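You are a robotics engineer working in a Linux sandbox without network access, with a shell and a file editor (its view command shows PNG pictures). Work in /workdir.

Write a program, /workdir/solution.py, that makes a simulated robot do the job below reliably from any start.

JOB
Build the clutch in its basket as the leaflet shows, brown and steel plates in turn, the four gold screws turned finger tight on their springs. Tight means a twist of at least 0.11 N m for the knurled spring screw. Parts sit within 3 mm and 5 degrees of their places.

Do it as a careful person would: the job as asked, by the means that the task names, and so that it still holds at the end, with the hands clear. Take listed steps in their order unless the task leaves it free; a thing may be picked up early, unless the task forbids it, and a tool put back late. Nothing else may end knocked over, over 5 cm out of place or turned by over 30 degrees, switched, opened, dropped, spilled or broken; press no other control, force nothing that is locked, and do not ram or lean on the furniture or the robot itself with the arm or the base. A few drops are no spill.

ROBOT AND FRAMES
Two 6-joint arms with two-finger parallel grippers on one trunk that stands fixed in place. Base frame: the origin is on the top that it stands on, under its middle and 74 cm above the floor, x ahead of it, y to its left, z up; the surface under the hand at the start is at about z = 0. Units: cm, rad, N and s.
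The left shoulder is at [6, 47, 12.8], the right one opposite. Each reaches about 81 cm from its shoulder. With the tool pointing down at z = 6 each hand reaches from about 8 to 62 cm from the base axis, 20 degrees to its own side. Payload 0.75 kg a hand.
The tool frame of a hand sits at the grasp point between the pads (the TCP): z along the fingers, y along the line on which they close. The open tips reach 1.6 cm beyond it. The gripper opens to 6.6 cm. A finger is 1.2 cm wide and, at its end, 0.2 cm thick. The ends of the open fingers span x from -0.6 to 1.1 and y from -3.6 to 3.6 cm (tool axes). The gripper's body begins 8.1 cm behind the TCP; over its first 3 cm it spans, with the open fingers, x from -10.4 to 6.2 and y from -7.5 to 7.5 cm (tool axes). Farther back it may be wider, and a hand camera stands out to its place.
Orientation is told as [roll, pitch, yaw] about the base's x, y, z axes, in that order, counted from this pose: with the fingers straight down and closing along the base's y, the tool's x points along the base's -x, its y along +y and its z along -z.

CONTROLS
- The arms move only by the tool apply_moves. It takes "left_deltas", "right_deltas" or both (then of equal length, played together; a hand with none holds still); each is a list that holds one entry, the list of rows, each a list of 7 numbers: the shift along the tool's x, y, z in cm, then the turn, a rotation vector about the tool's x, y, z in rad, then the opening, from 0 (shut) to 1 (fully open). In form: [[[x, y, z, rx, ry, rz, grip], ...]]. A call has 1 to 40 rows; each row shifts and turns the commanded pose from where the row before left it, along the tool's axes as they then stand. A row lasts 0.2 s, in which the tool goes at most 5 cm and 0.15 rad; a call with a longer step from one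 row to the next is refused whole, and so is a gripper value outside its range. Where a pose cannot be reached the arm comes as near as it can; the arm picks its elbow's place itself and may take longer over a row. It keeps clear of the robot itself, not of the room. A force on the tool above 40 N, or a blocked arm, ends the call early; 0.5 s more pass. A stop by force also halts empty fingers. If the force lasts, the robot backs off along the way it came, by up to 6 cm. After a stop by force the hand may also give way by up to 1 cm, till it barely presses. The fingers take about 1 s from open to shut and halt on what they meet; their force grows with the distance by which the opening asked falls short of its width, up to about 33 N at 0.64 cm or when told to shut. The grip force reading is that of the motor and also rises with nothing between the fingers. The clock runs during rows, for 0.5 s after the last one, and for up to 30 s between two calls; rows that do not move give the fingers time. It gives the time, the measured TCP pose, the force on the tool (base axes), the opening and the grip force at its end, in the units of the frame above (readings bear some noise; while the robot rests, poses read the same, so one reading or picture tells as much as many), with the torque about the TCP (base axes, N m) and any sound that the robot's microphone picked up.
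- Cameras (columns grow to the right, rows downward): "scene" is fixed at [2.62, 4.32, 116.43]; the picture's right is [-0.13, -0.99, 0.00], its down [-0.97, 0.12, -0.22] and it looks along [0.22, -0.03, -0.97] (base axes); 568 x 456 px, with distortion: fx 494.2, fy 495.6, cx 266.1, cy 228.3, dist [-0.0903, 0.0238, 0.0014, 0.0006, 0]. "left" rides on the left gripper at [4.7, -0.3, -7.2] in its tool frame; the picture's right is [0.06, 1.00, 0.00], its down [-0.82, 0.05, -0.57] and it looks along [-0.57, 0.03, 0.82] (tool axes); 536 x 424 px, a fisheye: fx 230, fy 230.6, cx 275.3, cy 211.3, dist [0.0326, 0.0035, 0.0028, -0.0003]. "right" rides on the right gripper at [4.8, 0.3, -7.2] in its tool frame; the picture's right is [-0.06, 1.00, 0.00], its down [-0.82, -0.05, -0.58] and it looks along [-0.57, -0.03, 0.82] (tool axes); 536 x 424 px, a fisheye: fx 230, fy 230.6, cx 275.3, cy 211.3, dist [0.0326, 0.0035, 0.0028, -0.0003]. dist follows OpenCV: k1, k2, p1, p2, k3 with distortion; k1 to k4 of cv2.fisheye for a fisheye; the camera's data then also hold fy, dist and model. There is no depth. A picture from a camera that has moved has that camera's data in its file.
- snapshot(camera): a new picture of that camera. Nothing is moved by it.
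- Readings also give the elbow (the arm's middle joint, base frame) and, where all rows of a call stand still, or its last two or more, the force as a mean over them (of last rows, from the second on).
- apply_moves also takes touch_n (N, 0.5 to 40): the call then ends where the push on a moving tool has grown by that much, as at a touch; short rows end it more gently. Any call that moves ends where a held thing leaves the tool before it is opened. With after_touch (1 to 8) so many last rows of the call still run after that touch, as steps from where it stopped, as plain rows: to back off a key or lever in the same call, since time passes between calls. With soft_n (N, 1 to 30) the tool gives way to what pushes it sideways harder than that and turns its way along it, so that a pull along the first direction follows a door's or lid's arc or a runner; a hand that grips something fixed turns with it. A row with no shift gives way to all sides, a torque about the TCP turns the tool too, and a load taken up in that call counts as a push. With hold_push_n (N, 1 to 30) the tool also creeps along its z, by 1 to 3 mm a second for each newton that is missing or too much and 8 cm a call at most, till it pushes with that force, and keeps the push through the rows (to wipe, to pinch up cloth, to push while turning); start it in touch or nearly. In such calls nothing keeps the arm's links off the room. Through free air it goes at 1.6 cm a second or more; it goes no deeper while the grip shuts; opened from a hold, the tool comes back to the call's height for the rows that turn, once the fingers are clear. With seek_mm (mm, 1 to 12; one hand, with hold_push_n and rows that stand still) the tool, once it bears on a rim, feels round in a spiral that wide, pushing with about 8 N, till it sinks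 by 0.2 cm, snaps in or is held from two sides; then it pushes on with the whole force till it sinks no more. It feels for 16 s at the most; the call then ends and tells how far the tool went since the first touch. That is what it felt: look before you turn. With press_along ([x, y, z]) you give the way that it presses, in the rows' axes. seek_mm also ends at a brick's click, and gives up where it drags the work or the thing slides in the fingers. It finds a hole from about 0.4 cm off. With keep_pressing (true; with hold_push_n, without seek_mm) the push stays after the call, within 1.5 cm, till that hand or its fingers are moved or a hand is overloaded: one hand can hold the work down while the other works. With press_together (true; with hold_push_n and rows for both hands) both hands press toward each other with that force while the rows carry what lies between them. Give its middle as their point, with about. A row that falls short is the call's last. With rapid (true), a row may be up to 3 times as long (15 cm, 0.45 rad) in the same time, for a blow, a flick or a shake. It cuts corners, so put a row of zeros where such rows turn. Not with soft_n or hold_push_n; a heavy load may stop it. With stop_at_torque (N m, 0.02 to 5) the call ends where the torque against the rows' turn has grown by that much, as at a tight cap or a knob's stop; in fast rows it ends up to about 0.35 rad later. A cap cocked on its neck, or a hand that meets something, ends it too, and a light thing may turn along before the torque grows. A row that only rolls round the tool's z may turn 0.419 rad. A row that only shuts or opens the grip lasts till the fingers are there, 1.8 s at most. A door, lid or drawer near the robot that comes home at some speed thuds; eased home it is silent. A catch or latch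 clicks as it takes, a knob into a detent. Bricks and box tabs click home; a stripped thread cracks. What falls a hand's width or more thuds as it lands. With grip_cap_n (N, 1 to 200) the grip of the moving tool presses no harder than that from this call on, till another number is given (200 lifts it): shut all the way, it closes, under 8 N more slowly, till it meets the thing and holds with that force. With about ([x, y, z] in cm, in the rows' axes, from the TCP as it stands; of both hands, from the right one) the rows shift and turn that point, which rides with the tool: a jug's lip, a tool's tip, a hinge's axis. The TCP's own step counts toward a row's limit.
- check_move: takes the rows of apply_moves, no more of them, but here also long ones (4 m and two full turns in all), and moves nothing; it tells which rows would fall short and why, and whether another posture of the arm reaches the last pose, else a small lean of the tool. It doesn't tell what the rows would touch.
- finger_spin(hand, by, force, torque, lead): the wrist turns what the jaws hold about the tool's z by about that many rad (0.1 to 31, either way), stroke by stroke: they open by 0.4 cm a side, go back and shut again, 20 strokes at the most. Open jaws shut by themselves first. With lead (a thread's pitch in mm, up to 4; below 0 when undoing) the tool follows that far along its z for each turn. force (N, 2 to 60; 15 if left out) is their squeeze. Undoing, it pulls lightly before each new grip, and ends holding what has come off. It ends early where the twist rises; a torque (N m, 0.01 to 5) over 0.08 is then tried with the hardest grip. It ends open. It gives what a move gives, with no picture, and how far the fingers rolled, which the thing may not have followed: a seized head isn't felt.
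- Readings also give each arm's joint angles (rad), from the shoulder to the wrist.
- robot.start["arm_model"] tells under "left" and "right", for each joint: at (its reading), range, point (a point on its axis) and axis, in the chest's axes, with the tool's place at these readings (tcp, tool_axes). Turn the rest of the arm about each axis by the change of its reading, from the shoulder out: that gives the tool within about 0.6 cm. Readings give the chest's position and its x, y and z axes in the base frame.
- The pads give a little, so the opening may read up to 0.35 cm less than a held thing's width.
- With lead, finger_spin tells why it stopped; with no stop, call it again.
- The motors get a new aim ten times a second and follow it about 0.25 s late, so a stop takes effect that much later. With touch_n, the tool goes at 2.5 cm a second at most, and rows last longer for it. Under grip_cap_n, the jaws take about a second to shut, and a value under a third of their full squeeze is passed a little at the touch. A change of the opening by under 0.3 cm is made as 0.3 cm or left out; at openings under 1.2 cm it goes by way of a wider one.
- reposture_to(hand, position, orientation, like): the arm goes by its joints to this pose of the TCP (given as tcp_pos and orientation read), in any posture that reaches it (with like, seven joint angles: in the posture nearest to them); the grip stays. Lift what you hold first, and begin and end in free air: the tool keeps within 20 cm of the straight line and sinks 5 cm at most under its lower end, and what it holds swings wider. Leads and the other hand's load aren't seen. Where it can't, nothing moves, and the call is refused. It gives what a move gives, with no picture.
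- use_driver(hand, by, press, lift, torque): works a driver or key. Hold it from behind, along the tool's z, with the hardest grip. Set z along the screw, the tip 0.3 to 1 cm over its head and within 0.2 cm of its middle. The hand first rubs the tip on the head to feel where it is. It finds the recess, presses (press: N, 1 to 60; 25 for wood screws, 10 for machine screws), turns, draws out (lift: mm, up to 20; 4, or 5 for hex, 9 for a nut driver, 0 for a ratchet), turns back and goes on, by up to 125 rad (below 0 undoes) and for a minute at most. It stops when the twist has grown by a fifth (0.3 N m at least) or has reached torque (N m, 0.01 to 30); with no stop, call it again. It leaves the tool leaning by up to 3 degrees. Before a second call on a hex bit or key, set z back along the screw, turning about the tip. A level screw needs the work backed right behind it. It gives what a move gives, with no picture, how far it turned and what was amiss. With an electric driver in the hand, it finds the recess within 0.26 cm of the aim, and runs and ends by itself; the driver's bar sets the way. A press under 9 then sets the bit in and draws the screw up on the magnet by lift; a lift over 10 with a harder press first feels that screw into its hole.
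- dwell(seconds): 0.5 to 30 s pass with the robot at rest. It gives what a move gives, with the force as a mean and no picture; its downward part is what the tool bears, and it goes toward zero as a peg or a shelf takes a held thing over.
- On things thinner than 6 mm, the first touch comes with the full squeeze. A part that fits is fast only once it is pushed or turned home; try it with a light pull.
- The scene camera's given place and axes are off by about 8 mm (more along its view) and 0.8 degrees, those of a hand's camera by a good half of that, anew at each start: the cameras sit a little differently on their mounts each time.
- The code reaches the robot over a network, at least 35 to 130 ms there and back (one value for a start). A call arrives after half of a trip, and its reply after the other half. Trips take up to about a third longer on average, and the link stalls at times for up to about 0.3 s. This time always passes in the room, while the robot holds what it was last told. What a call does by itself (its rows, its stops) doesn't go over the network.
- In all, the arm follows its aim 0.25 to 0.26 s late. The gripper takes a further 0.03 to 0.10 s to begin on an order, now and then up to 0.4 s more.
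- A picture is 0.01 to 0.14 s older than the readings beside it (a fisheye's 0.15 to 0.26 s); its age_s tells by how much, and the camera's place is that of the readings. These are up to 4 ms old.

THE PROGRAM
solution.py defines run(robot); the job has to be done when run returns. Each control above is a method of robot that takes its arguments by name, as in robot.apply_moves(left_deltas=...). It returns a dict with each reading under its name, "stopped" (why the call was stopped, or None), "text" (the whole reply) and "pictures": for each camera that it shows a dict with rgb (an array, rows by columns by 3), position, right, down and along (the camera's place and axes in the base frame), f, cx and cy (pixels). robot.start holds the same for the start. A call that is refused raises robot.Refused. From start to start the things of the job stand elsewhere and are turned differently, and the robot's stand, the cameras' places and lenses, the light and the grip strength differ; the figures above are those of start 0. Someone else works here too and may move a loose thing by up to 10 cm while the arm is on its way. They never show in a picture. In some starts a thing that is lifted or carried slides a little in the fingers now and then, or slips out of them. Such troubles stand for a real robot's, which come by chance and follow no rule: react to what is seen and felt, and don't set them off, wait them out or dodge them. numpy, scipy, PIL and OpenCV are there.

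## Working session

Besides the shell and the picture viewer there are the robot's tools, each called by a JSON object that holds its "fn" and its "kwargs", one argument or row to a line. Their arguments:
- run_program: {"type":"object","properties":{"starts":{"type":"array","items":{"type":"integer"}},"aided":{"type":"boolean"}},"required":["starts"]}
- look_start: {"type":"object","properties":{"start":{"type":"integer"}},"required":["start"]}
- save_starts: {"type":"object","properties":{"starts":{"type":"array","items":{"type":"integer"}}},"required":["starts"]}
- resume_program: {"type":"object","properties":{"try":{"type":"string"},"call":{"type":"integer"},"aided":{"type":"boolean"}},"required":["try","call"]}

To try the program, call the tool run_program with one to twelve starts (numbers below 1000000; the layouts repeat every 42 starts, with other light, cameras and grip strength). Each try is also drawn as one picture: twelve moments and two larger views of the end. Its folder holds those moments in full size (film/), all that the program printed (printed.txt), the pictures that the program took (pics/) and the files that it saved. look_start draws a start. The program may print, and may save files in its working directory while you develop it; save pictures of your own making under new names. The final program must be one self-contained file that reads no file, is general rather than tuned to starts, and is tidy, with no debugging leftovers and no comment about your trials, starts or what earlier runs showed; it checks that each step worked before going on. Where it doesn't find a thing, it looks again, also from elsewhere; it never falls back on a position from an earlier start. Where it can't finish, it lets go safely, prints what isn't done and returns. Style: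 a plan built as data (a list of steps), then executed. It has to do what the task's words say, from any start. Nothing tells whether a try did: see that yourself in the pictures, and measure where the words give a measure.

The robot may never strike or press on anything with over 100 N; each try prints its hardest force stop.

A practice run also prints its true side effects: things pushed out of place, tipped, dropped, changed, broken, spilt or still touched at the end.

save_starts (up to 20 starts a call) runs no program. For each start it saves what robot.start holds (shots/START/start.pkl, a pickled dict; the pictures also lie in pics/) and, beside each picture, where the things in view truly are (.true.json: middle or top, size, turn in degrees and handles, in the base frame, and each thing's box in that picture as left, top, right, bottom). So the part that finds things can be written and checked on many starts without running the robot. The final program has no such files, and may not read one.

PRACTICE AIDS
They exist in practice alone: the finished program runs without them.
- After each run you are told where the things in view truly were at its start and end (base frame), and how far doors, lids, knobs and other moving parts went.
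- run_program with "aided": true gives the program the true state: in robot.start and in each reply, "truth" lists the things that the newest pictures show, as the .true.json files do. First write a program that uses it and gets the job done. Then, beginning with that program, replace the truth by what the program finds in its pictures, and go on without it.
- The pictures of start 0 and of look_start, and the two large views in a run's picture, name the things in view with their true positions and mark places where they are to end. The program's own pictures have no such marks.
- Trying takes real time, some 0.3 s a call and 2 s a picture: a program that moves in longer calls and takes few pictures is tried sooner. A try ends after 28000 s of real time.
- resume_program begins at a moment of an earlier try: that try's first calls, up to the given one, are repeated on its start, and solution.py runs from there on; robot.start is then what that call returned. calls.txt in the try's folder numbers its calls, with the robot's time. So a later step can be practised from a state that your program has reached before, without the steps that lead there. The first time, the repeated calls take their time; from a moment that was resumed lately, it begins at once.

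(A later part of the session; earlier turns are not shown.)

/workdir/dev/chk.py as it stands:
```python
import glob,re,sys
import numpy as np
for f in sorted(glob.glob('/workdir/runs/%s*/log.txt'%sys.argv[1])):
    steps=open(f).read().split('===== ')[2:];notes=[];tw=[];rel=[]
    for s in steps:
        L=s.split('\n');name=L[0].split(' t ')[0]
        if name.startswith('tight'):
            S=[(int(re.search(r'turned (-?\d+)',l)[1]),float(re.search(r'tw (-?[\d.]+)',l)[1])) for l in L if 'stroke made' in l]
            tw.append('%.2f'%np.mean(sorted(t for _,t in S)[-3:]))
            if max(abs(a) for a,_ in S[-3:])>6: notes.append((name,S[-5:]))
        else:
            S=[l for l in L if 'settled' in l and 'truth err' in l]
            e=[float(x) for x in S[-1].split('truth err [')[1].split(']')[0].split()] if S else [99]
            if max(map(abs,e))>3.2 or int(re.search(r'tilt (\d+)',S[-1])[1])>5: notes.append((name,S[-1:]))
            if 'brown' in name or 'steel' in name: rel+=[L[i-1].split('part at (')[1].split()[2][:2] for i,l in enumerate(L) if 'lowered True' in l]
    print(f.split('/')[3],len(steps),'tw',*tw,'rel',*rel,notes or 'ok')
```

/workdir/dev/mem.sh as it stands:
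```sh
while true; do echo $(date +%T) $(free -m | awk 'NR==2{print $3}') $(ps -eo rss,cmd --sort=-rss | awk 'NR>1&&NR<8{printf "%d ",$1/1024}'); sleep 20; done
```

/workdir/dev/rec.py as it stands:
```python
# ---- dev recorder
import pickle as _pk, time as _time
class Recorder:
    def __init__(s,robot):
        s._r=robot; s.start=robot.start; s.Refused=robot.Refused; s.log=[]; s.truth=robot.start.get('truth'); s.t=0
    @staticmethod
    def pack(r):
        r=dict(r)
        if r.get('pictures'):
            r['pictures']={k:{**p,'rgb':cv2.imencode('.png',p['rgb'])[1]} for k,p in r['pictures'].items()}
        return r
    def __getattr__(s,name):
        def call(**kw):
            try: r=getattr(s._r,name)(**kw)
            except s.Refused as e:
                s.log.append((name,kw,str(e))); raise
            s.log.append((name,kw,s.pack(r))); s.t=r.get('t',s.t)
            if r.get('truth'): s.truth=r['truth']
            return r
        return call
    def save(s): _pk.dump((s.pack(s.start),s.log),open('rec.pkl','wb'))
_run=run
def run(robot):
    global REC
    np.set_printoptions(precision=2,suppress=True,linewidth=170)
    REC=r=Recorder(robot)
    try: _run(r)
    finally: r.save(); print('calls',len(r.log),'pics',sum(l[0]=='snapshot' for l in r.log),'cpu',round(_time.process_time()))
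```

{"fn": "run_program", "kwargs": {
  "starts": [32964,33260,33557,33810,34105,34400],
  "aided": true
}}

```text
start 32964: the program ran to its end; ended at 2260 s after 1316 calls; force stops 0; side effects: none; picture: runs/049_start32964/film.png
truly, at the start (base frame, cm): brown friction plate middle [23.5, 19.0, 1.5], turned -90.0 degrees; steel clutch plate middle [23.3, -20.8, 1.4], turned -76.0 degrees; brown friction plate middle [23.5, 35.0, 1.5], turned -90.0 degrees; steel clutch plate middle [25.3, -36.1, 1.4], turned -90.0 degrees; brown friction plate middle [39.5, 19.0, 1.5], turned -90.0 degrees; clutch lifter middle [45.9, -1.5, 1.7], turned -131.0 degrees; pressure plate middle [44.8, 44.6, 1.3], turned 13.0 degrees; green clutch spring middle [46.3, 4.7, 1.2], turned 69.0 degrees; green clutch spring middle [36.4, -43.2, 1.2], turned -74.0 degrees; green clutch spring middle [12.1, -32.1, 1.2], turned -162.0 degrees; green clutch spring middle [36.0, -31.9, 1.2], turned 148.0 degrees; knurled spring screw middle [45.9, -12.1, 1.2], turned 8.0 degrees; knurled spring screw middle [40.4, -2.4, 1.2], turned 57.0 degrees; knurled spring screw middle [35.3, -18.4, 1.2], turned 160.0 degrees; knurled spring screw middle [48.5, -33.4, 1.2], turned 44.0 degrees; leaflet middle [62.8, 4.7, 13.3], turned -91.0 degrees
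truly, at the end (base frame, cm): brown friction plate middle [28.0, 0.0, 4.8], turned -180.0 degrees; brown friction plate middle [28.0, 0.0, 5.8], turned 180.0 degrees; brown friction plate middle [28.0, 0.1, 5.3], turned -90.0 degrees; clutch lifter middle [28.0, 0.0, 6.3], turned -128.0 degrees; pressure plate middle [28.0, 0.0, 7.2], turned -90.0 degrees; green clutch spring middle [29.8, 1.9, 8.0], turned 12.0 degrees; green clutch spring middle [29.9, -1.8, 8.0], turned 23.0 degrees; green clutch spring middle [26.0, -1.8, 8.0], turned 137.0 degrees; green clutch spring middle [26.1, 2.0, 8.0], turned -137.0 degrees; knurled spring screw middle [26.1, -1.9, 9.4], turned -55.0 degrees; knurled spring screw middle [29.9, 1.9, 9.4], turned 172.0 degrees; knurled spring screw middle [26.1, 1.9, 9.4], turned -132.0 degrees; knurled spring screw middle [29.9, -1.9, 9.4], turned -171.0 degrees
second brown plate: the left arm was stopped: stopped in row 7 (left hand): the held thing left the tool; the commanded pose is now the measured one
tightening screw 4: the screw's head slid out of the fingers
t 2259.5 MB 545
calls 1316 pics 214 cpu 127

start 33260: the program ran to its end; ended at 2282 s after 1329 calls; force stops 0; side effects: none; picture: runs/049_start33260/film.png
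truly, at the start (base frame, cm): brown friction plate middle [23.5, 24.0, 1.5], turned -90.0 degrees; steel clutch plate middle [29.6, -13.1, 0.9], turned -86.0 degrees; brown friction plate middle [23.5, 40.0, 1.5], turned -90.0 degrees; steel clutch plate middle [23.7, -33.5, 1.4], turned -87.0 degrees; brown friction plate middle [39.5, 24.0, 1.5], turned -90.0 degrees; clutch lifter middle [48.8, 2.0, 1.7], turned 110.0 degrees; pressure plate middle [54.8, 41.0, 1.3], turned -82.0 degrees; green clutch spring middle [12.3, -15.1, 1.2], turned -134.0 degrees; green clutch spring middle [8.4, -32.2, 1.2], turned -8.0 degrees; green clutch spring middle [53.4, -36.0, 1.2], turned 110.0 degrees; green clutch spring middle [36.4, -30.8, 1.2], turned 83.0 degrees; knurled spring screw middle [34.7, -18.8, 1.0], turned 9.0 degrees; knurled spring screw middle [34.1, -8.0, 1.0], turned 125.0 degrees; knurled spring screw middle [34.3, -38.1, 1.2], turned -98.0 degrees; knurled spring screw middle [51.5, -23.2, 1.2], turned -34.0 degrees; leaflet middle [62.3, 4.6, 13.3], turned -91.0 degrees
truly, at the end (base frame, cm): brown friction plate middle [28.0, 5.0, 4.8], turned 180.0 degrees; brown friction plate middle [28.0, 4.9, 5.8], turned 180.0 degrees; clutch lifter middle [28.0, 5.0, 6.3], turned 110.0 degrees; pressure plate middle [28.0, 5.0, 7.2], turned 180.0 degrees; green clutch spring middle [29.9, 6.9, 8.0], turned -100.0 degrees; green clutch spring middle [26.1, 3.1, 8.0], turned 109.0 degrees; green clutch spring middle [29.8, 3.1, 8.0], turned -160.0 degrees; green clutch spring middle [26.1, 6.9, 8.0], turned 113.0 degrees; knurled spring screw middle [29.9, 6.9, 9.4], turned -144.0 degrees; knurled spring screw middle [29.9, 3.1, 9.4], turned -63.0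 degrees; knurled spring screw middle [26.1, 3.1, 9.4], turned 75.0 degrees; knurled spring screw middle [26.1, 6.9, 9.4], turned 70.0 degrees
screw 2: the left arm cannot reach a pose
t 2281.8 MB 549
calls 1329 pics 217 cpu 139

start 33557: the program ran to its end; ended at 2135 s after 1251 calls; force stops 0; side effects: none; picture: runs/049_start33557/film.png
truly, at the start (base frame, cm): brown friction plate middle [23.5, 24.0, 1.5], turned -90.0 degrees; steel clutch plate middle [23.5, -14.0, 1.4], turned -90.0 degrees; brown friction plate middle [23.5, 40.0, 1.5], turned -90.0 degrees; steel clutch plate middle [23.5, -30.0, 1.4], turned -90.0 degrees; brown friction plate middle [39.5, 24.0, 1.5], turned -90.0 degrees; clutch lifter middle [9.7, 0.7, 1.7], turned -54.0 degrees; pressure plate middle [55.9, 38.8, 1.3], turned 103.0 degrees; green clutch spring middle [36.6, -22.2, 1.2], turned -107.0 degrees; green clutch spring middle [40.0, -5.8, 1.2], turned 26.0 degrees; green clutch spring middle [33.5, -34.1, 1.2], turned 178.0 degrees; green clutch spring middle [31.8, -24.6, 1.2], turned 13.0 degrees; knurled spring screw middle [22.3, -6.1, 0.9], turned -94.0 degrees; knurled spring screw middle [48.3, -9.1, 1.2], turned -68.0 degrees; knurled spring screw middle [25.3, -39.9, 1.0], turned 96.0 degrees; knurled spring screw middle [27.7, -7.9, 1.4], turned 139.0 degrees; leaflet middle [61.3, 6.6, 13.3], turned -90.0 degrees
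truly, at the end (base frame, cm): brown friction plate middle [28.0, 5.0, 4.8], turned 180.0 degrees; brown friction plate middle [28.0, 5.0, 5.8], turned -179.0 degrees; brown friction plate middle [28.0, 5.0, 5.3], turned 180.0 degrees; clutch lifter middle [28.0, 5.0, 6.3], turned -145.0 degrees; pressure plate middle [28.0, 5.0, 7.2], turned 0.0 degrees; green clutch spring middle [26.1, 6.9, 8.0], turned -2.0 degrees; green clutch spring middle [29.9, 6.9, 8.0], turned 40.0 degrees; green clutch spring middle [26.1, 3.1, 8.0], turned -107.0 degrees; green clutch spring middle [29.9, 3.1, 8.0], turned 113.0 degrees; knurled spring screw middle [29.9, 6.9, 9.4], turned 91.0 degrees; knurled spring screw middle [26.1, 3.1, 9.4], turned 149.0 degrees; knurled spring screw middle [29.9, 3.1, 9.4], turned -20.0 degrees; knurled spring screw middle [26.1, 6.9, 9.4], turned -93.0 degrees
spring 3: the spring is not where it was
spring 4: the spring is not where it was
t 2134.8 MB 551
calls 1251 pics 222 cpu 134

start 33810: the program ran to its end; ended at 2062 s after 1232 calls; force stops 0; side effects: none; picture: runs/049_start33810/film.png
truly, at the start (base frame, cm): brown friction plate middle [28.5, 19.0, 1.5], turned -90.0 degrees; steel clutch plate middle [28.5, -19.0, 1.4], turned -90.0 degrees; brown friction plate middle [28.5, 35.0, 1.5], turned -90.0 degrees; steel clutch plate middle [28.5, -35.0, 1.4], turned -90.0 degrees; brown friction plate middle [44.5, 19.0, 1.5], turned -90.0 degrees; clutch lifter middle [48.3, -44.7, 1.7], turned -32.0 degrees; pressure plate middle [49.6, 39.3, 1.3], turned -139.0 degrees; green clutch spring middle [38.8, -31.9, 1.2], turned 77.0 degrees; green clutch spring middle [49.1, -0.4, 1.2], turned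 -78.0 degrees; green clutch spring middle [19.7, 3.3, 1.2], turned -141.0 degrees; green clutch spring middle [37.9, -20.8, 1.2], turned 1.0 degrees; knurled spring screw middle [44.5, 6.7, 1.2], turned 86.0 degrees; knurled spring screw middle [19.3, -16.8, 1.2], turned 103.0 degrees; knurled spring screw middle [27.2, -42.6, 1.2], turned 59.0 degrees; knurled spring screw middle [27.2, -9.6, 1.2], turned 61.0 degrees; leaflet middle [63.9, -9.9, 13.3], turned -88.0 degrees
truly, at the end (base frame, cm): brown friction plate middle [33.0, 0.0, 4.8], turned -179.0 degrees; brown friction plate middle [33.0, -0.1, 5.8], turned 180.0 degrees; brown friction plate middle [33.0, -0.1, 5.3], turned 180.0 degrees; clutch lifter middle [33.0, 0.0, 6.3], turned 12.0 degrees; pressure plate middle [33.0, 0.0, 7.2], turned -180.0 degrees; green clutch spring middle [34.9, -1.9, 8.0], turned 151.0 degrees; green clutch spring middle [31.1, 1.9, 8.0], turned -7.0 degrees; green clutch spring middle [34.9, 1.9, 8.0], turned -165.0 degrees; green clutch spring middle [31.1, -2.0, 8.0], turned 15.0 degrees; knurled spring screw middle [31.1, -1.9, 9.4], turned -58.0 degrees; knurled spring screw middle [31.1, 1.9, 9.4], turned 83.0 degrees; knurled spring screw middle [34.9, -1.9, 9.4], turned 56.0 degrees; knurled spring screw middle [34.9, 1.9, 9.4], turned -139.0 degrees
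second brown plate: the left arm was stopped: stopped in row 11 (left hand): the held thing left the tool; the commanded pose is now the measured one
screw 2: the fingers missed the screw
t 2061.6 MB 551
calls 1232 pics 204 cpu 119

start 34105: the program ran to its end; ended at 2411 s after 1354 calls; force stops 0; side effects: none; picture: runs/049_start34105/film.png
truly, at the start (base frame, cm): brown friction plate middle [23.5, 24.0, 1.5], turned -90.0 degrees; steel clutch plate middle [23.4, -14.1, 1.4], turned -87.0 degrees; brown friction plate middle [23.5, 40.0, 1.5], turned -90.0 degrees; steel clutch plate middle [23.5, -30.0, 1.4], turned -90.0 degrees; brown friction plate middle [39.5, 24.0, 1.5], turned -90.0 degrees; clutch lifter middle [36.4, -25.8, 1.7], turned -169.0 degrees; pressure plate middle [39.6, 45.2, 1.3], turned -52.0 degrees; green clutch spring middle [43.8, 8.1, 1.2], turned -82.0 degrees; green clutch spring middle [12.6, -4.7, 1.2], turned -68.0 degrees; green clutch spring middle [52.5, -39.7, 1.2], turned 156.0 degrees; green clutch spring middle [32.5, -9.6, 1.2], turned -99.0 degrees; knurled spring screw middle [26.5, -28.7, 2.3], turned -156.0 degrees; knurled spring screw middle [16.1, -27.2, 1.2], turned -14.0 degrees; knurled spring screw middle [15.1, -7.5, 1.0], turned 64.0 degrees; knurled spring screw middle [16.2, -36.0, 1.2], turned -117.0 degrees; leaflet middle [62.5, 3.8, 13.3], turned -91.0 degrees
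truly, at the end (base frame, cm): brown friction plate middle [28.0, 5.0, 4.8], turned 180.0 degrees; brown friction plate middle [27.9, 5.0, 5.8], turned 90.0 degrees; steel clutch plate middle [28.0, 4.9, 5.5], turned 90.0 degrees; brown friction plate middle [28.0, 5.0, 5.3], turned -180.0 degrees; clutch lifter middle [28.0, 5.0, 6.3], turned -151.0 degrees; pressure plate middle [28.0, 5.0, 7.2], turned -90.0 degrees; green clutch spring middle [26.0, 6.9, 8.0], turned -97.0 degrees; green clutch spring middle [26.1, 3.1, 8.0], turned -98.0 degrees; green clutch spring middle [29.8, 3.1, 8.0], turned -113.0 degrees; green clutch spring middle [29.9, 6.9, 8.0], turned -86.0 degrees; knurled spring screw middle [26.1, 3.1, 9.4], turned 62.0 degrees; knurled spring screw middle [26.1, 6.9, 9.4], turned -55.0 degrees; knurled spring screw middle [29.9, 6.9, 9.4], turned -152.0 degrees; knurled spring screw middle [29.9, 3.1, 9.4], turned 59.0 degrees
third brown plate: the left arm was stopped: stopped in row 7 (left hand): the held thing left the tool; the commanded pose is now the measured one
t 2411.4 MB 547
calls 1354 pics 220 cpu 148

start 34400: the program ran to its end; ended at 2395 s after 1384 calls; force stops 0; side effects: none; picture: runs/049_start34400/film.png
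truly, at the start (base frame, cm): brown friction plate middle [28.5, 19.0, 1.5], turned -90.0 degrees; steel clutch plate middle [27.0, -17.8, 1.4], turned -90.0 degrees; brown friction plate middle [28.5, 35.0, 1.5], turned -90.0 degrees; steel clutch plate middle [24.9, -36.4, 1.3], turned -93.0 degrees; brown friction plate middle [44.5, 19.0, 1.5], turned -90.0 degrees; clutch lifter middle [42.7, 7.6, 1.7], turned 70.0 degrees; pressure plate middle [45.0, 39.0, 1.3], turned -20.0 degrees; green clutch spring middle [52.2, 7.7, 1.2], turned 67.0 degrees; green clutch spring middle [41.9, -11.0, 1.2], turned -168.0 degrees; green clutch spring middle [38.3, -22.7, 1.2], turned -57.0 degrees; green clutch spring middle [52.1, -6.2, 1.2], turned -30.0 degrees; knurled spring screw middle [35.5, -19.0, 1.2], turned -135.0 degrees; knurled spring screw middle [50.5, 0.2, 1.2], turned 17.0 degrees; knurled spring screw middle [27.6, -26.8, 1.0], turned 84.0 degrees; knurled spring screw middle [48.7, -6.7, 1.2], turned -1.0 degrees; leaflet middle [65.6, -4.1, 13.3], turned -92.0 degrees
truly, at the end (base frame, cm): brown friction plate middle [33.0, 0.0, 4.8], turned 180.0 degrees; brown friction plate middle [33.0, 0.0, 5.8], turned -180.0 degrees; brown friction plate middle [33.0, 0.0, 5.3], turned 180.0 degrees; pressure plate middle [33.0, 0.1, 7.2], turned -90.0 degrees; green clutch spring middle [31.1, -1.8, 8.0], turned 11.0 degrees; green clutch spring middle [34.9, 1.9, 8.0], turned -170.0 degrees; green clutch spring middle [35.0, -1.9, 8.0], turned 18.0 degrees; green clutch spring middle [31.1, 2.0, 8.0], turned 40.0 degrees; knurled spring screw middle [34.9, 1.9, 9.4], turned -44.0 degrees; knurled spring screw middle [34.9, -1.9, 9.4], turned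 -4.0 degrees; knurled spring screw middle [31.1, 1.9, 9.4], turned 61.0 degrees; knurled spring screw middle [31.1, -1.9, 9.4], turned -22.0 degrees
second steel plate: the right arm was stopped: stopped in row 17 (right hand): the held thing left the tool; the commanded pose is now the measured one
screw 1: the screw is not where it was
screw 1: the fingers missed the screw
screw 3: the screw is not where it was
t 2395.3 MB 548
calls 1384 pics 234 cpu 129
```

```bash
cd /workdir; ls; ls dev | head -100; wc -l src/*.py; ps aux | grep mem.sh | head
```

```text
dev
pics
runs
shots
solution.py
src
start0
a.png
a1.png
a2.png
b.png
ba0.py
base.py
build.py
calib1.pkl
calib1.py
calib2.pkl
calib2.py
calib3.py
cam.py
cams0.pkl
chk.py
colours.pkl
colours.py
dims.py
dims2.py
dims3.py
e.py
e1.py
e2.py
e3.py
e4.py
fing.py
fing2.py
fing3.py
fing4.py
fric.py
g2.pkl
geo.py
geo2.py
kin.py
lagres.pkl
lib.py
mem.log
mem.sh
mkstate.py
mont.py
pm.py
rec.py
solution_032.py
solution_039.py
solution_041.py
solution_046.py
src_027
src_030
src_031
src_033
src_039
src_041
src_046
src_old
steps.pkl
steps.py
sub.py
t.py
t10.py
t11.py
t12.py
t13.py
t14.py
t15.py
t16.py
t17.py
t18.py
t19.py
t2.py
t20.py
t21.py
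t22.py
t23.py
t24.py
t25.py
t26.py
t27.py
t28.py
t29.py
t3.py
t30.py
t31.py
t32.py
t33.py
t34.py
t35.py
t36.py
t37.py
t38.py
t39.py
t4.py
t40.py
t41.py
t42.py
t5.py
t6.py
t7.py
t8.py
t9.py
tplan.py
   124 src/00_geometry.py
   173 src/10_camera.py
    69 src/15_colours.py
   176 src/20_shapes.py
    73 src/21_hand.py
   175 src/22_parts.py
    91 src/25_clutch.py
   307 src/30_arm.py
    73 src/40_calibration.py
   230 src/45_finding.py
    76 src/46_fallen.py
   131 src/50_world.py
   201 src/55_lookout.py
   226 src/60_planning.py
   289 src/70_skills.py
   121 src/80_building.py
    29 src/90_plan.py
  2564 total
agent     6094  0.0  0.1   5392  4216 ?        S    Dec28   0:05 bash dev/mem.sh
agent    10076  0.0  0.0   4320  2648 ?        S    06:47   0:00 grep mem.sh
```

```bash
cd /workdir/dev; python chk.py 049 2>&1 | tail -60; cat build.py
```

```text
049_start32964 19 tw 0.19 0.23 0.16 0.13 rel 68 69 67 69 67 ok
049_start33260 19 tw 0.12 0.19 0.18 0.14 rel 70 68 68 69 69 ok
049_start33557 19 tw 0.17 0.19 0.13 0.15 rel 67 68 69 67 68 ok
049_start33810 19 tw 0.14 0.15 0.10 0.12 rel 67 69 69 67 ok
049_start34105 19 tw 0.11 0.14 0.13 0.13 rel 68 68 69 68 64 ok
049_start34400 19 tw 0.15 0.15 0.10 0.18 rel 70 69 69 69 67 [('second steel plate', ['[319 v84] settled (0.9 1.4 -2.2 mm|0.3 -0.3 -0.1) 0.83 0.85 0.74 0.53 0.56 n109 truth err [ 0.9  0.4 -1.2] tilt 180/0 yaw -90'])]
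import sys,glob
parts=[open(f).read().strip('\n') for f in sorted(glob.glob('/workdir/src/*.py'))]
args=sys.argv[1:]
if args!=['final']:
    parts+=[open(f'/workdir/dev/{a}.py').read() for a in args]+[open('/workdir/dev/rec.py').read()]
open('/workdir/solution.py','w').write('\n\n\n'.join(parts)+'\n')
compile(open('/workdir/solution.py').read(),'solution','exec')
```

```bash
cd /workdir; python dev/build.py final; wc solution.py; cp solution.py dev/solution_final_a.py; sed -n 1,620p solution.py
```

```text
  2592  14521 123933 solution.py
"""Build the clutch pack: five plates, the lifter, the pressure plate, four springs and four screws.

The arms' readings are only roughly true, so every grasp and every insertion is steered by
fitting models of the parts to the hand cameras' pictures. Units: cm, rad, N.
"""
from collections import Counter
from contextlib import contextmanager, suppress
from dataclasses import dataclass, replace
from functools import cache
from itertools import islice, product

import cv2
import numpy as np
from scipy import ndimage
from scipy.optimize import least_squares
from scipy.spatial.distance import cdist
from scipy.spatial.transform import Rotation

X, Y, Z = np.eye(3)


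class Trouble(Exception):
    """A step did not work out."""


class Stopped(Trouble):
    """The robot ended a move early."""


# ---------------------------------------------------------------- poses (4 x 4 matrices)

def rot(vector):
    return cv2.Rodrigues(np.asarray(vector, float))[0]


def rotvec(matrix):
    skew = np.array([matrix[2, 1] - matrix[1, 2], matrix[0, 2] - matrix[2, 0], matrix[1, 0] - matrix[0, 1]]) / 2
    sine, cosine = np.sqrt(skew @ skew), (np.trace(matrix) - 1) / 2
    if cosine < -0.9:
        return Rotation.from_matrix(matrix).as_rotvec()
    return skew * (np.arctan2(sine, cosine) / sine if sine > 1e-12 else 1.0)


def cross(a, b):
    return np.array([a[1] * b[2] - a[2] * b[1], a[2] * b[0] - a[0] * b[2], a[0] * b[1] - a[1] * b[0]])


def frame(axes=None, at=(0, 0, 0)):
    pose = np.eye(4)
    pose[:3, 3] = at
    if axes is not None:
        pose[:3, :3] = axes
    return pose


def shift(x, y, z):
    return frame(at=(x, y, z))


def yawed(angle):
    return frame(rot(angle * Z))


def inverse(pose):
    return frame(pose[:3, :3].T, -pose[:3, :3].T @ pose[:3, 3])


def carry(pose, points):
    return np.asarray(points, float) @ pose[:3, :3].T + pose[:3, 3]


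def nudge(six):
    return frame(rot(six[3:]), six[:3])


def difference(a, b):
    """Shift and turn from pose a to pose b, in the axes of a."""
    step = inverse(a) @ b
    return np.r_[step[:3, 3], rotvec(step[:3, :3])]


def blend(a, b, share):
    return a @ nudge(difference(a, b) * share)


def unit(vectors):
    return vectors / (np.linalg.norm(vectors, axis=-1, keepdims=True) + 1e-12)


def lattice(xs, ys, zs):
    return np.stack(np.meshgrid(xs, ys, zs, indexing="ij"), -1).astype(float)


def squared_up(matrix):
    u, _, v = np.linalg.svd(matrix)
    return u @ v


def heading(pose):
    return np.arctan2(pose[1, 0], pose[0, 0])


def lean(pose):
    """Angle between the pose's z and the vertical."""
    return np.arccos(np.clip(pose[2, 2], -1, 1))


def apart(a, b):
    """Level distance between two poses."""
    return np.hypot(*(a[:2, 3] - b[:2, 3]))


def wrapped(angle, period=2 * np.pi):
    return (angle + period / 2) % period - period / 2


def turn_onto(a, b):
    """The least rotation that takes unit vector a to unit vector b."""
    axis = np.cross(a, b)
    if np.linalg.norm(axis) < 1e-9:
        axis = np.cross(a, X if abs(a[0]) < 0.9 else Y)
    return rot(unit(axis) * np.arccos(np.clip(a @ b, -1, 1)))


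# ---------------------------------------------------------------- pictures

class View:
    """A hand camera's picture with the place from which it was taken."""

    def __init__(self, picture, pose, white=(1, 1, 1)):
        self.pose = pose
        self.focal = np.array([picture["f"], picture.get("fy", picture["f"])])
        self.middle = np.array([picture["cx"], picture["cy"]])
        self.lens = np.array(picture["dist"], float)[:4]
        self.rgb = cv2.GaussianBlur(np.minimum(picture["rgb"] * np.float32(white), np.float32(255 * min(white))), (0, 0), 0.6)
        self.field = self.clear = self.tool = self.angles = self.opening = None
        self.layers = {}

    @property
    def eye(self):
        return self.pose[:3, 3]

    def stretch(self, angle):
        square = angle * angle
        k = self.lens
        return 1 + square * (k[0] + square * (k[1] + square * (k[2] + square * k[3])))

    def project(self, points):
        local = (np.asarray(points, float) - self.eye) @ self.pose[:3, :3]
        radius = np.hypot(local[..., 0], local[..., 1]) + 1e-12
        angle = np.arctan2(radius, local[..., 2])
        return local[..., :2] * (angle * self.stretch(angle) / radius)[..., None] * self.focal + self.middle

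    def rays(self, pixels):
        flat = (np.asarray(pixels, float) - self.middle) / self.focal
        bent = np.hypot(flat[..., 0], flat[..., 1]) + 1e-12
        angle = bent
        for _ in range(6):
            angle = bent / self.stretch(angle)
        local = np.concatenate([flat * (np.sin(angle) / bent)[..., None], np.cos(angle)[..., None]], -1)
        return local @ self.pose[:3, :3].T

    def at_height(self, pixels, z):
        rays = self.rays(pixels)
        return self.eye + rays * ((z - self.eye[2]) / np.minimum(rays[..., 2], -1e-3))[..., None]

    def sample(self, image, pixels, smooth=cv2.INTER_LINEAR):
        flat = np.asarray(pixels, np.float32).reshape(-1, 2)
        grid = np.zeros((len(flat) // 256 + 1, 256, 2), np.float32)
        grid.reshape(-1, 2)[:len(flat)] = flat
        values = cv2.remap(image, grid, None, smooth).reshape((-1,) + image.shape[2:])
        return values[:len(flat)].reshape(np.shape(pixels)[:-1] + image.shape[2:])

    def shows(self, colour, pixels):
        """How much of a colour the picture has at the pixels."""
        if colour not in self.layers:
            self.layers[colour] = colour(self.rgb).astype(np.float32)
        return self.sample(self.layers[colour], pixels)

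    def sees(self, points):
        pixels = self.project(points)
        between = np.abs((points - self.tool[:3, 3]) @ self.tool[:3, 1]) < self.opening / 2 + 0.15
        return np.where(between, self.sample(self.field, pixels), self.sample(self.clear, pixels)) > 0.5


@dataclass
class Edges:
    """Points on a model's edges; seen from outside, the body lies to the left of the direction."""
    points: np.ndarray
    directions: np.ndarray

    def __add__(self, other):
        return Edges(np.vstack([self.points, other.points]), np.vstack([self.directions, other.directions]))

    def __len__(self):
        return len(self.points)

    def where(self, keep):
        return Edges(self.points[keep], self.directions[keep])

    def moved(self, pose):
        return Edges(carry(pose, self.points), self.directions @ pose[:3, :3].T)

    def reversed(self):
        return Edges(self.points, -self.directions)

    def mirrored(self):
        return self + Edges(self.points * [1, -1, 1], self.directions * [-1, 1, -1])

    def around(self, count, phase=0.0):
        return joined([self.moved(yawed(phase + 2 * np.pi * k / count)) for k in range(count)])


def joined(pieces):
    return Edges(np.vstack([e.points for e in pieces]), np.vstack([e.directions for e in pieces]))


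def line(a, b, count, margin=0.12):
    a, b = np.array(a, float), np.array(b, float)
    return Edges(a + np.linspace(margin, 1 - margin, count)[:, None] * (b - a), np.tile(unit(b - a), (count, 1)))


def arc(radius, z, count, half=np.pi, centre=(0, 0)):
    angle = half * (2 * (np.arange(count) + 0.5) / count - 1)
    c, s = np.cos(angle), np.sin(angle)
    return Edges(np.c_[centre[0] + radius * c, centre[1] + radius * s, np.full(count, z)], np.c_[-s, c, 0 * c])


def edge_normals(view, edges):
    """The edges' pixels, and there the unit vectors along the edge and out of the body."""
    pixels = view.project(edges.points)
    along = unit(view.project(edges.points + 0.01 * edges.directions) - pixels)
    return pixels, along, along[:, ::-1] * [-1, 1]


def find_edges(view, edges, reach, judge=None):
    """Search across each model edge for the picture's edge; judge(inner, outer) rates the colours beside it."""
    pixels, along, out = edge_normals(view, edges)
    steps = np.arange(-reach - 2.5, reach + 2.51, 0.5)
    across = pixels[:, None] + out[:, None] * steps[:, None]
    profile = sum(view.sample(view.rgb, across + side * along[:, None], cv2.INTER_CUBIC) for side in (-1, 0, 1)) / 3
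    slope = np.linalg.norm(profile[:, 5:-3] - profile[:, 3:-5], axis=2)
    before, here, after = slope[:, :-2], slope[:, 1:-1], slope[:, 2:]
    steps = steps[5:-5]
    score = np.minimum(here, 25) * ((here > before) & (here >= after) & (here > 3.5))
    if judge is not None:
        score = score * judge(profile[:, 1:-9], profile[:, 9:-1])
    rows, best = np.arange(len(pixels)), (score * np.exp(-0.8 * (steps / reach) ** 2)).argmax(1)
    before, here, after = before[rows, best], here[rows, best], after[rows, best]
    offset = steps[best] + np.clip(0.25 * (before - after) / np.minimum(before - 2 * here + after, -1e-6), -0.3, 0.3)
    return pixels + out * offset[:, None], out, np.clip(score[rows, best] / 12, 0, 1)


@dataclass
class Fit:
    pose: np.ndarray
    support: float
    count: int
    covariance: np.ndarray

    @property
    def spread(self):
        return np.sqrt(np.diag(self.covariance))


def fit_edges(views, outline, pose, sigma, reaches, prior=None):
    """Refine a pose so that outline(view, pose), a list of (edges, judge), meets the pictures' edges.

    sigma is the uncertainty of the prior pose: shifts along and turns about its own axes.
    """
    prior = pose if prior is None else prior
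    stiffness = np.diag(1 / np.square(sigma))
    normal, support, count = stiffness, 0.0, 0
    for reach in reaches:
        found = [(view, edges.points, *find_edges(view, edges.moved(pose), reach, judge))
                 for view in views for edges, judge in outline(view, pose) if len(edges)]
        if not found:
            return Fit(pose, 0.0, 0, np.diag(np.square(sigma)))
        trust = np.concatenate([entry[4] for entry in found])

        def misses(trial):
            return np.concatenate([((view.project(carry(trial, points)) - seen) * out).sum(1)
                                   for view, points, seen, out, _ in found])

        miss = misses(pose)
        slopes = np.stack([(misses(pose @ nudge(step)) - miss) / 1e-4 for step in 1e-4 * np.eye(6)], 1)
        step, off = np.zeros(6), difference(prior, pose)
        for width in np.geomspace(max(reach, 1.0), max(reach / 5, 0.35), 5):
            weight = trust / (1 + ((miss + slopes @ step) / width) ** 2) / max(0.6, reach / 3) ** 2
            normal = slopes.T @ (slopes * weight[:, None]) + stiffness
            step = -np.linalg.solve(normal, slopes.T @ (weight * miss) + stiffness @ off)
        pose = pose @ nudge(step)
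        count = len(trust)
        support = float(np.mean((trust > 0.25) & (np.abs(miss + slopes @ step) < 0.9)))
    return Fit(pose, support, count, np.linalg.inv(normal))


# ---------------------------------------------------------------- colours (each from 0 to 1)

def ramp(value, low, high):
    return np.clip((value - low) / (high - low), 0, 1)


def tints(rgb):
    """Logarithms of red over green and of green over blue; both are zero for bare metal."""
    logs = np.log(np.maximum(rgb, 0) + 6)
    return logs[..., 0] - logs[..., 1], logs[..., 1] - logs[..., 2]


def brown(rgb):
    red, yellow = tints(rgb)
    return ramp(red - 0.45 * yellow, 0.12, 0.18) * ramp(yellow, 0.1, 0.2)


def gold(rgb):
    red, yellow = tints(rgb)
    return ramp(yellow - red, 0.2, 0.34) * ramp(red, -0.08, 0.02)


def green(rgb):
    red, yellow = tints(rgb)
    return ramp(red, 0.08, -0.2) * ramp(yellow, 0.05, 0.2)


def grey(rgb):
    red, yellow = tints(rgb)
    return ramp(np.abs(red + yellow), 0.42, 0.22) * ramp(np.abs(red - yellow), 0.3, 0.18) * ramp(rgb[..., 1], 30, 55)


def light_wood(rgb):
    """Wood that is lighter than the wood round it."""
    wood = (1 - np.maximum.reduce([colour(rgb) for colour in (brown, gold, green, grey)])) * ramp(tints(rgb)[1], 0.1, 0.2)
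    shade = np.log(rgb[..., 1] + 10)
    usual = cv2.GaussianBlur(shade * wood, (0, 0), 14) / (cv2.GaussianBlur(wood, (0, 0), 14) + 1e-3)
    return 0.4 + wood * (ramp(shade - usual, -0.1, 0.15) - 0.4)


def sharp(rgb):
    """Not a colour: how near an edge is."""
    shade = np.log(np.maximum(rgb, 0) + 25)
    slope = np.sqrt(sum(cv2.Sobel(shade, cv2.CV_32F, *way, scale=1 / 8) ** 2 for way in ((1, 0), (0, 1))).mean(2))
    return cv2.GaussianBlur(ramp(slope, 0.012, 0.08), (0, 0), 0.7)


def blueness(rgb):
    return (rgb[..., 2] - rgb[..., 0]) / (rgb[..., 2] + rgb[..., 0] + 10)


def blue_inside(inner, outer):
    return ramp(blueness(inner) - blueness(outer), 0.1, 0.22)


def grey_inside(inner, outer):
    return ramp(grey(inner) - grey(outer), 0.2, 0.6)


def green_ends(inner, outer):
    return ramp(green(inner) - green(outer), 0.0, 0.4)


def gold_ends(inner, outer):
    return ramp(gold(inner) - gold(outer), 0.0, 0.4)


def darker_inside(inner, outer):
    return ramp(outer.sum(-1) / (inner.sum(-1) + 1), 1.15, 1.5)


# ---------------------------------------------------------------- shapes

def flanks(eye, radius, low, high, count, centre=(0, 0)):
    """The two side lines of an upright cylinder's outline as seen from eye; none where it is seen end on."""
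    toward = eye[:2] - centre
    spread = np.arccos(min(0.999, radius / (np.linalg.norm(toward) + 1e-9)))
    right, left = (centre + radius * np.array([np.cos(a), np.sin(a)])
                   for a in np.arctan2(toward[1], toward[0]) + np.array([spread, -spread]))
    count *= int(spread > 0.85)
    return line((*right, low), (*right, high), count) + line((*left, high), (*left, low), count)


def wire_ring(eye, radius, wire, z, way):
    """The outline of a ring of round wire, on its upper (way 1) or lower (way -1) side: the outer and the inner part."""
    ring = arc(radius, z, 28) + arc(radius, z, 28).reversed()
    out = unit(np.cross(ring.directions, eye - ring.points))
    edges, outer = Edges(ring.points + wire * out, ring.directions), (out * ring.points)[:, :2].sum(1) > 0
    return edges.where((way * out[:, 2] > 0) & outer), edges.where((way * out[:, 2] > 0.3) & ~outer)


def beyond(*overshoots):
    """Signed distance to a body, from how far a point lies past it along each of its axes."""
    return np.sqrt(sum(np.maximum(over, 0) ** 2 for over in overshoots)) + np.minimum(np.maximum.reduce(overshoots), 0)


@dataclass
class Tube:
    radius: float
    low: float
    high: float
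    bore: float = 0.0
    centre: tuple = (0, 0)

    @property
    def size(self):
        return np.hypot(np.hypot(*self.centre) + self.radius, max(abs(self.low), abs(self.high)))

    def distance(self, points):
        radius = np.hypot(points[..., 0] - self.centre[0], points[..., 1] - self.centre[1])
        across = np.maximum(radius - self.radius, self.bore - radius) if self.bore else radius - self.radius
        return beyond(across, np.maximum(points[..., 2] - self.high, self.low - points[..., 2]))

    def rim(self, eye, z, count):
        edges = arc(self.radius, z, count, centre=self.centre)
        return edges if eye[2] > z else edges.reversed()

    def edges(self, eye, count):
        """The rims and the side lines."""
        sides = flanks(eye, self.radius, self.low, self.high, max(3, count // 4), self.centre)
        return self.rim(eye, self.high, count) + self.rim(eye, self.low, count) + sides

    def thin_edges(self, eye, count):
        """From afar the rims of a thin disc run together, and only that of the face in view shows."""
        face, back = (self.high, self.low) if eye[2] > self.high else (self.low, self.high)
        if (self.high - self.low) * np.hypot(*eye[:2]) / np.sum((eye - face * Z) ** 2) < 0.009:
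            return self.rim(eye, face, count)
        return self.rim(eye, face, count) + self.rim(eye, back, count)


@dataclass
class Lugs(Tube):
    """Pieces of a tube, set evenly round its axis; half is half the width of one."""
    folds: int = 1
    phase: float = 0.0
    half: float = 0.5

    def distance(self, points):
        angle = wrapped(np.arctan2(points[..., 1], points[..., 0]) - self.phase, 2 * np.pi / self.folds)
        return np.maximum(super().distance(points), np.hypot(points[..., 0], points[..., 1]) * np.abs(angle) - self.half)


@dataclass
class Block:
    centre: tuple
    half: tuple

    @property
    def size(self):
        return np.linalg.norm(np.abs(self.centre) + self.half)

    @property
    def high(self):
        return self.centre[2] + self.half[2]

    def distance(self, points):
        return beyond(*np.moveaxis(np.abs(points - self.centre) - self.half, -1, 0))

    def top(self, spacing):
        """The edges of the upper face."""
        corners = [np.add(self.centre, np.multiply(self.half, (x, y, 1))) for x, y in ((1, -1), (1, 1), (-1, 1), (-1, -1))]
        return joined([line(a, b, max(2, int(np.linalg.norm(b - a) / spacing)), min(0.3, 0.3 / np.linalg.norm(b - a)))
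                       for a, b in zip(corners, corners[1:] + corners[:1])])


@dataclass
class Balls:
    centres: np.ndarray
    radii: np.ndarray

    def __add__(self, other):
        return Balls(np.vstack([self.centres, other.centres]), np.r_[self.radii, other.radii])

    @classmethod
    def at(cls, centres, radius=0.0):
        return cls(np.array(centres, float).reshape(-1, 3), np.full(np.size(centres) // 3, float(radius)))

    @property
    def size(self):
        return np.max(np.linalg.norm(self.centres, axis=1) + self.radii)

    def moved(self, pose):
        return Balls(carry(pose, self.centres), self.radii)

    def distance(self, points):
        return (cdist(points.reshape(-1, 3), self.centres) - self.radii).min(1).reshape(points.shape[:-1])


class Shape:
    """A body made of solids, with the edges by which a picture shows its pose."""
    solids = ()

    def __init__(self, *solids):
        self.solids = solids or self.solids
        self.size = max(solid.size for solid in self.solids)

    def distance(self, points):
        return np.minimum.reduce([solid.distance(points) for solid in self.solids])

    def inside(self, points):
        return self.distance(points) < -0.03


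@dataclass(eq=False)
class Thing:
    shape: Shape
    pose: np.ndarray

    @property
    def core(self):
        return carry(self.pose, self.shape.core)

    @property
    def rims(self):
        return carry(self.pose, self.shape.hull.centres)

    def distance(self, points):
        return self.shape.distance(carry(inverse(self.pose), points))


RAY_STEPS = np.r_[np.arange(0.15, 3, 0.09), np.arange(3, 16, 0.2), np.arange(16, 50, 0.8)]


def unhidden(eye, points, things):
    """Which points none of the things hides from eye."""
    seen = np.ones(len(points), bool)
    for thing in things:
        local, start = carry(inverse(thing.pose), points), carry(inverse(thing.pose), eye)
        toward = unit(start - local)
        nearest = np.maximum(-(local * toward).sum(1), 0)
        doubtful = seen & (np.linalg.norm(local + toward * nearest[:, None], axis=1) < thing.shape.size)
        if doubtful.any():
            steps = RAY_STEPS[RAY_STEPS < min(nearest[doubtful].max() + thing.shape.size, np.linalg.norm(start - local, axis=1).min())]
            seen[doubtful] = ~thing.shape.inside(local[doubtful, None] + toward[doubtful, None] * steps[:, None]).any(1)
    return seen


def in_sight(view, points, things):
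    return view.sees(points) & unhidden(view.eye, points, things)


def outline_of(shape, others=(), groups=slice(None)):
    def outline(view, pose):
        things = [Thing(shape, pose), *others]
        return [(edges.where(in_sight(view, carry(pose, edges.points), things)), judge)
                for edges, judge in shape.edges(carry(inverse(pose), view.eye))[groups]]
    return outline


# ---------------------------------------------------------------- the hand

FULL_OPENING = 6.6
TIP = np.array([0.32, 0.0, 1.61])
TIP_NEAR, TIP_FAR = np.array([0.81, 0, 1.615]), np.array([-0.167, 0, 1.6])
FINGER_FAR, FINGER_NEAR = np.array([-2.39, 0.614, -4.47]), np.array([1.345, 1.349, -1.07])
TIP_BACK = TIP_NEAR + 0.182 * Y
PAD = TIP - 0.35 * Z
DOWN = np.diag([-1.0, 1.0, -1.0])
FINGER_SECTIONS = np.array([  # z, least x, most x, inner y, outer y
    (-8.1, -2.8, 2.8, 0.0, 2.4), (-6.0, -2.8, 2.8, 0.7, 2.4), (-4.5, -2.5, 2.5, 0.6, 2.3),
    (-1.07, -1.15, 1.4, 0.27, 1.35), (1.61, -0.17, 0.81, 0.0, 0.2)])
HAND_BODY = (Balls.at(lattice((-1.3, 1.3), np.linspace(-6.4, 6.4, 6), (-9.2, -10.9)), 1.7)
             + Balls.at(lattice((-9.2, -6.6, -4.0), (-1.4, 1.4), (-11.3, -13.4)), 1.9)
             + Balls.at([(5.0, 0, -8.2), (4.6, 0, -10.5)], 2.0) + Balls.at([(0, 0, -14), (0, 0, -17), (0, 0, -20)], 4.5))


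def finger_points(heights, across):
    sections = np.transpose([np.interp(heights, FINGER_SECTIONS[:, 0], column) for column in FINGER_SECTIONS.T])
    return np.vstack([lattice(np.linspace(far, near, across), (inner, outer), [z]).reshape(-1, 3) for z, far, near, inner, outer in sections])


FINE_FINGER = finger_points((1.61, 1.25, 0.85, 0.4, -0.1, -0.6, -1.07, -1.8, -2.6, -3.5, -4.5, -5.5, -6.5, -7.5), 4)
ROUGH_FINGER = finger_points((1.61, 0.3, -1.07, -2.8, -4.5, -6.5), 2)


def fingers(opening, points=FINE_FINGER):
    one = points + opening / 2 * Y
    return Balls.at(np.vstack([one, one * [1, -1, 1]]))


def hand_axes(azimuth, slant=0.0):
    """The camera looks toward azimuth; with slant the fingers point that way too."""
    return rot(azimuth * Z) @ rot(-slant * Y) @ DOWN


def finger_edges(opening):
    edges = line(TIP_FAR, TIP_NEAR, 5, 0.2) + line(FINGER_FAR, TIP_FAR, 24, 0.06) + line(TIP_BACK, FINGER_NEAR, 12, 0.1)
    return edges.reversed().moved(shift(0, opening / 2, 0)).mirrored()


def mask_hand(view, tool, opening):
    """Mark the field of the lens, and the part of it that is clear of the fingers."""
    root = TIP_FAR + 1.5 * (FINGER_FAR - TIP_FAR)
    knuckle = TIP_BACK + 1.8 * (FINGER_NEAR - TIP_BACK)
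    corners = np.array([root, TIP_FAR, TIP_NEAR, TIP_BACK, knuckle, knuckle + [1.5, 0.5, 0], knuckle + [1.5, 40, 0], root + 40 * Y, root])
    border = np.vstack([np.linspace(a, b, 24) for a, b in zip(corners, corners[1:])]) + opening / 2 * Y
    clear = np.zeros(view.rgb.shape[:2], np.uint8)
    cv2.circle(clear, tuple(int(c) for c in view.middle), int(1.16 * view.focal[0]), 1, -1)
    clear[int(view.project(carry(tool, FINGER_FAR))[1]):] = 0
    view.tool, view.opening, view.field = tool, opening, clear.astype(np.float32)
    for side in (1, -1):
        cv2.fillPoly(clear, [np.rint(view.project(carry(tool, border * [1, side, 1]))).astype(np.int32)], 0)
    view.clear = cv2.erode(clear, cv2.getStructuringElement(cv2.MORPH_ELLIPSE, (7, 7)), borderValue=0).astype(np.float32)


def camera_mount(picture, reading, opening):
    """The camera's pose in the tool frame, from where the fingers lie in its picture."""
    axes = squared_up(np.array([picture["right"], picture["down"], picture["along"]], float).T)
    view = View(picture, inverse(reading) @ frame(axes, picture["position"]))
    edges = finger_edges(opening)
    out = edge_normals(view, edges)[2]
    shade = np.log(view.rgb.mean(2) + 10)
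    best, best_score = None, -np.inf
    steps = np.arange(-1.69, 1.7, 0.13)
    for z in steps:
        shifts = lattice(steps, steps, [z]).reshape(-1, 3)
        pixels = view.project(edges.points + shifts[:, None])
        score = np.clip(view.sample(shade, pixels + 2 * out) - view.sample(shade, pixels - 2 * out), -0.3, 0.5).mean(1)
        if score.max() > best_score:
            best, best_score = shifts[score.argmax()], score.max()
    fit = fit_edges([view], lambda *_: [(edges, darker_inside)], shift(*best), [0.5] * 3 + [0.006] * 3, (4, 2, 1.5, 1.5), np.eye(4))
    return inverse(fit.pose) @ view.pose
```

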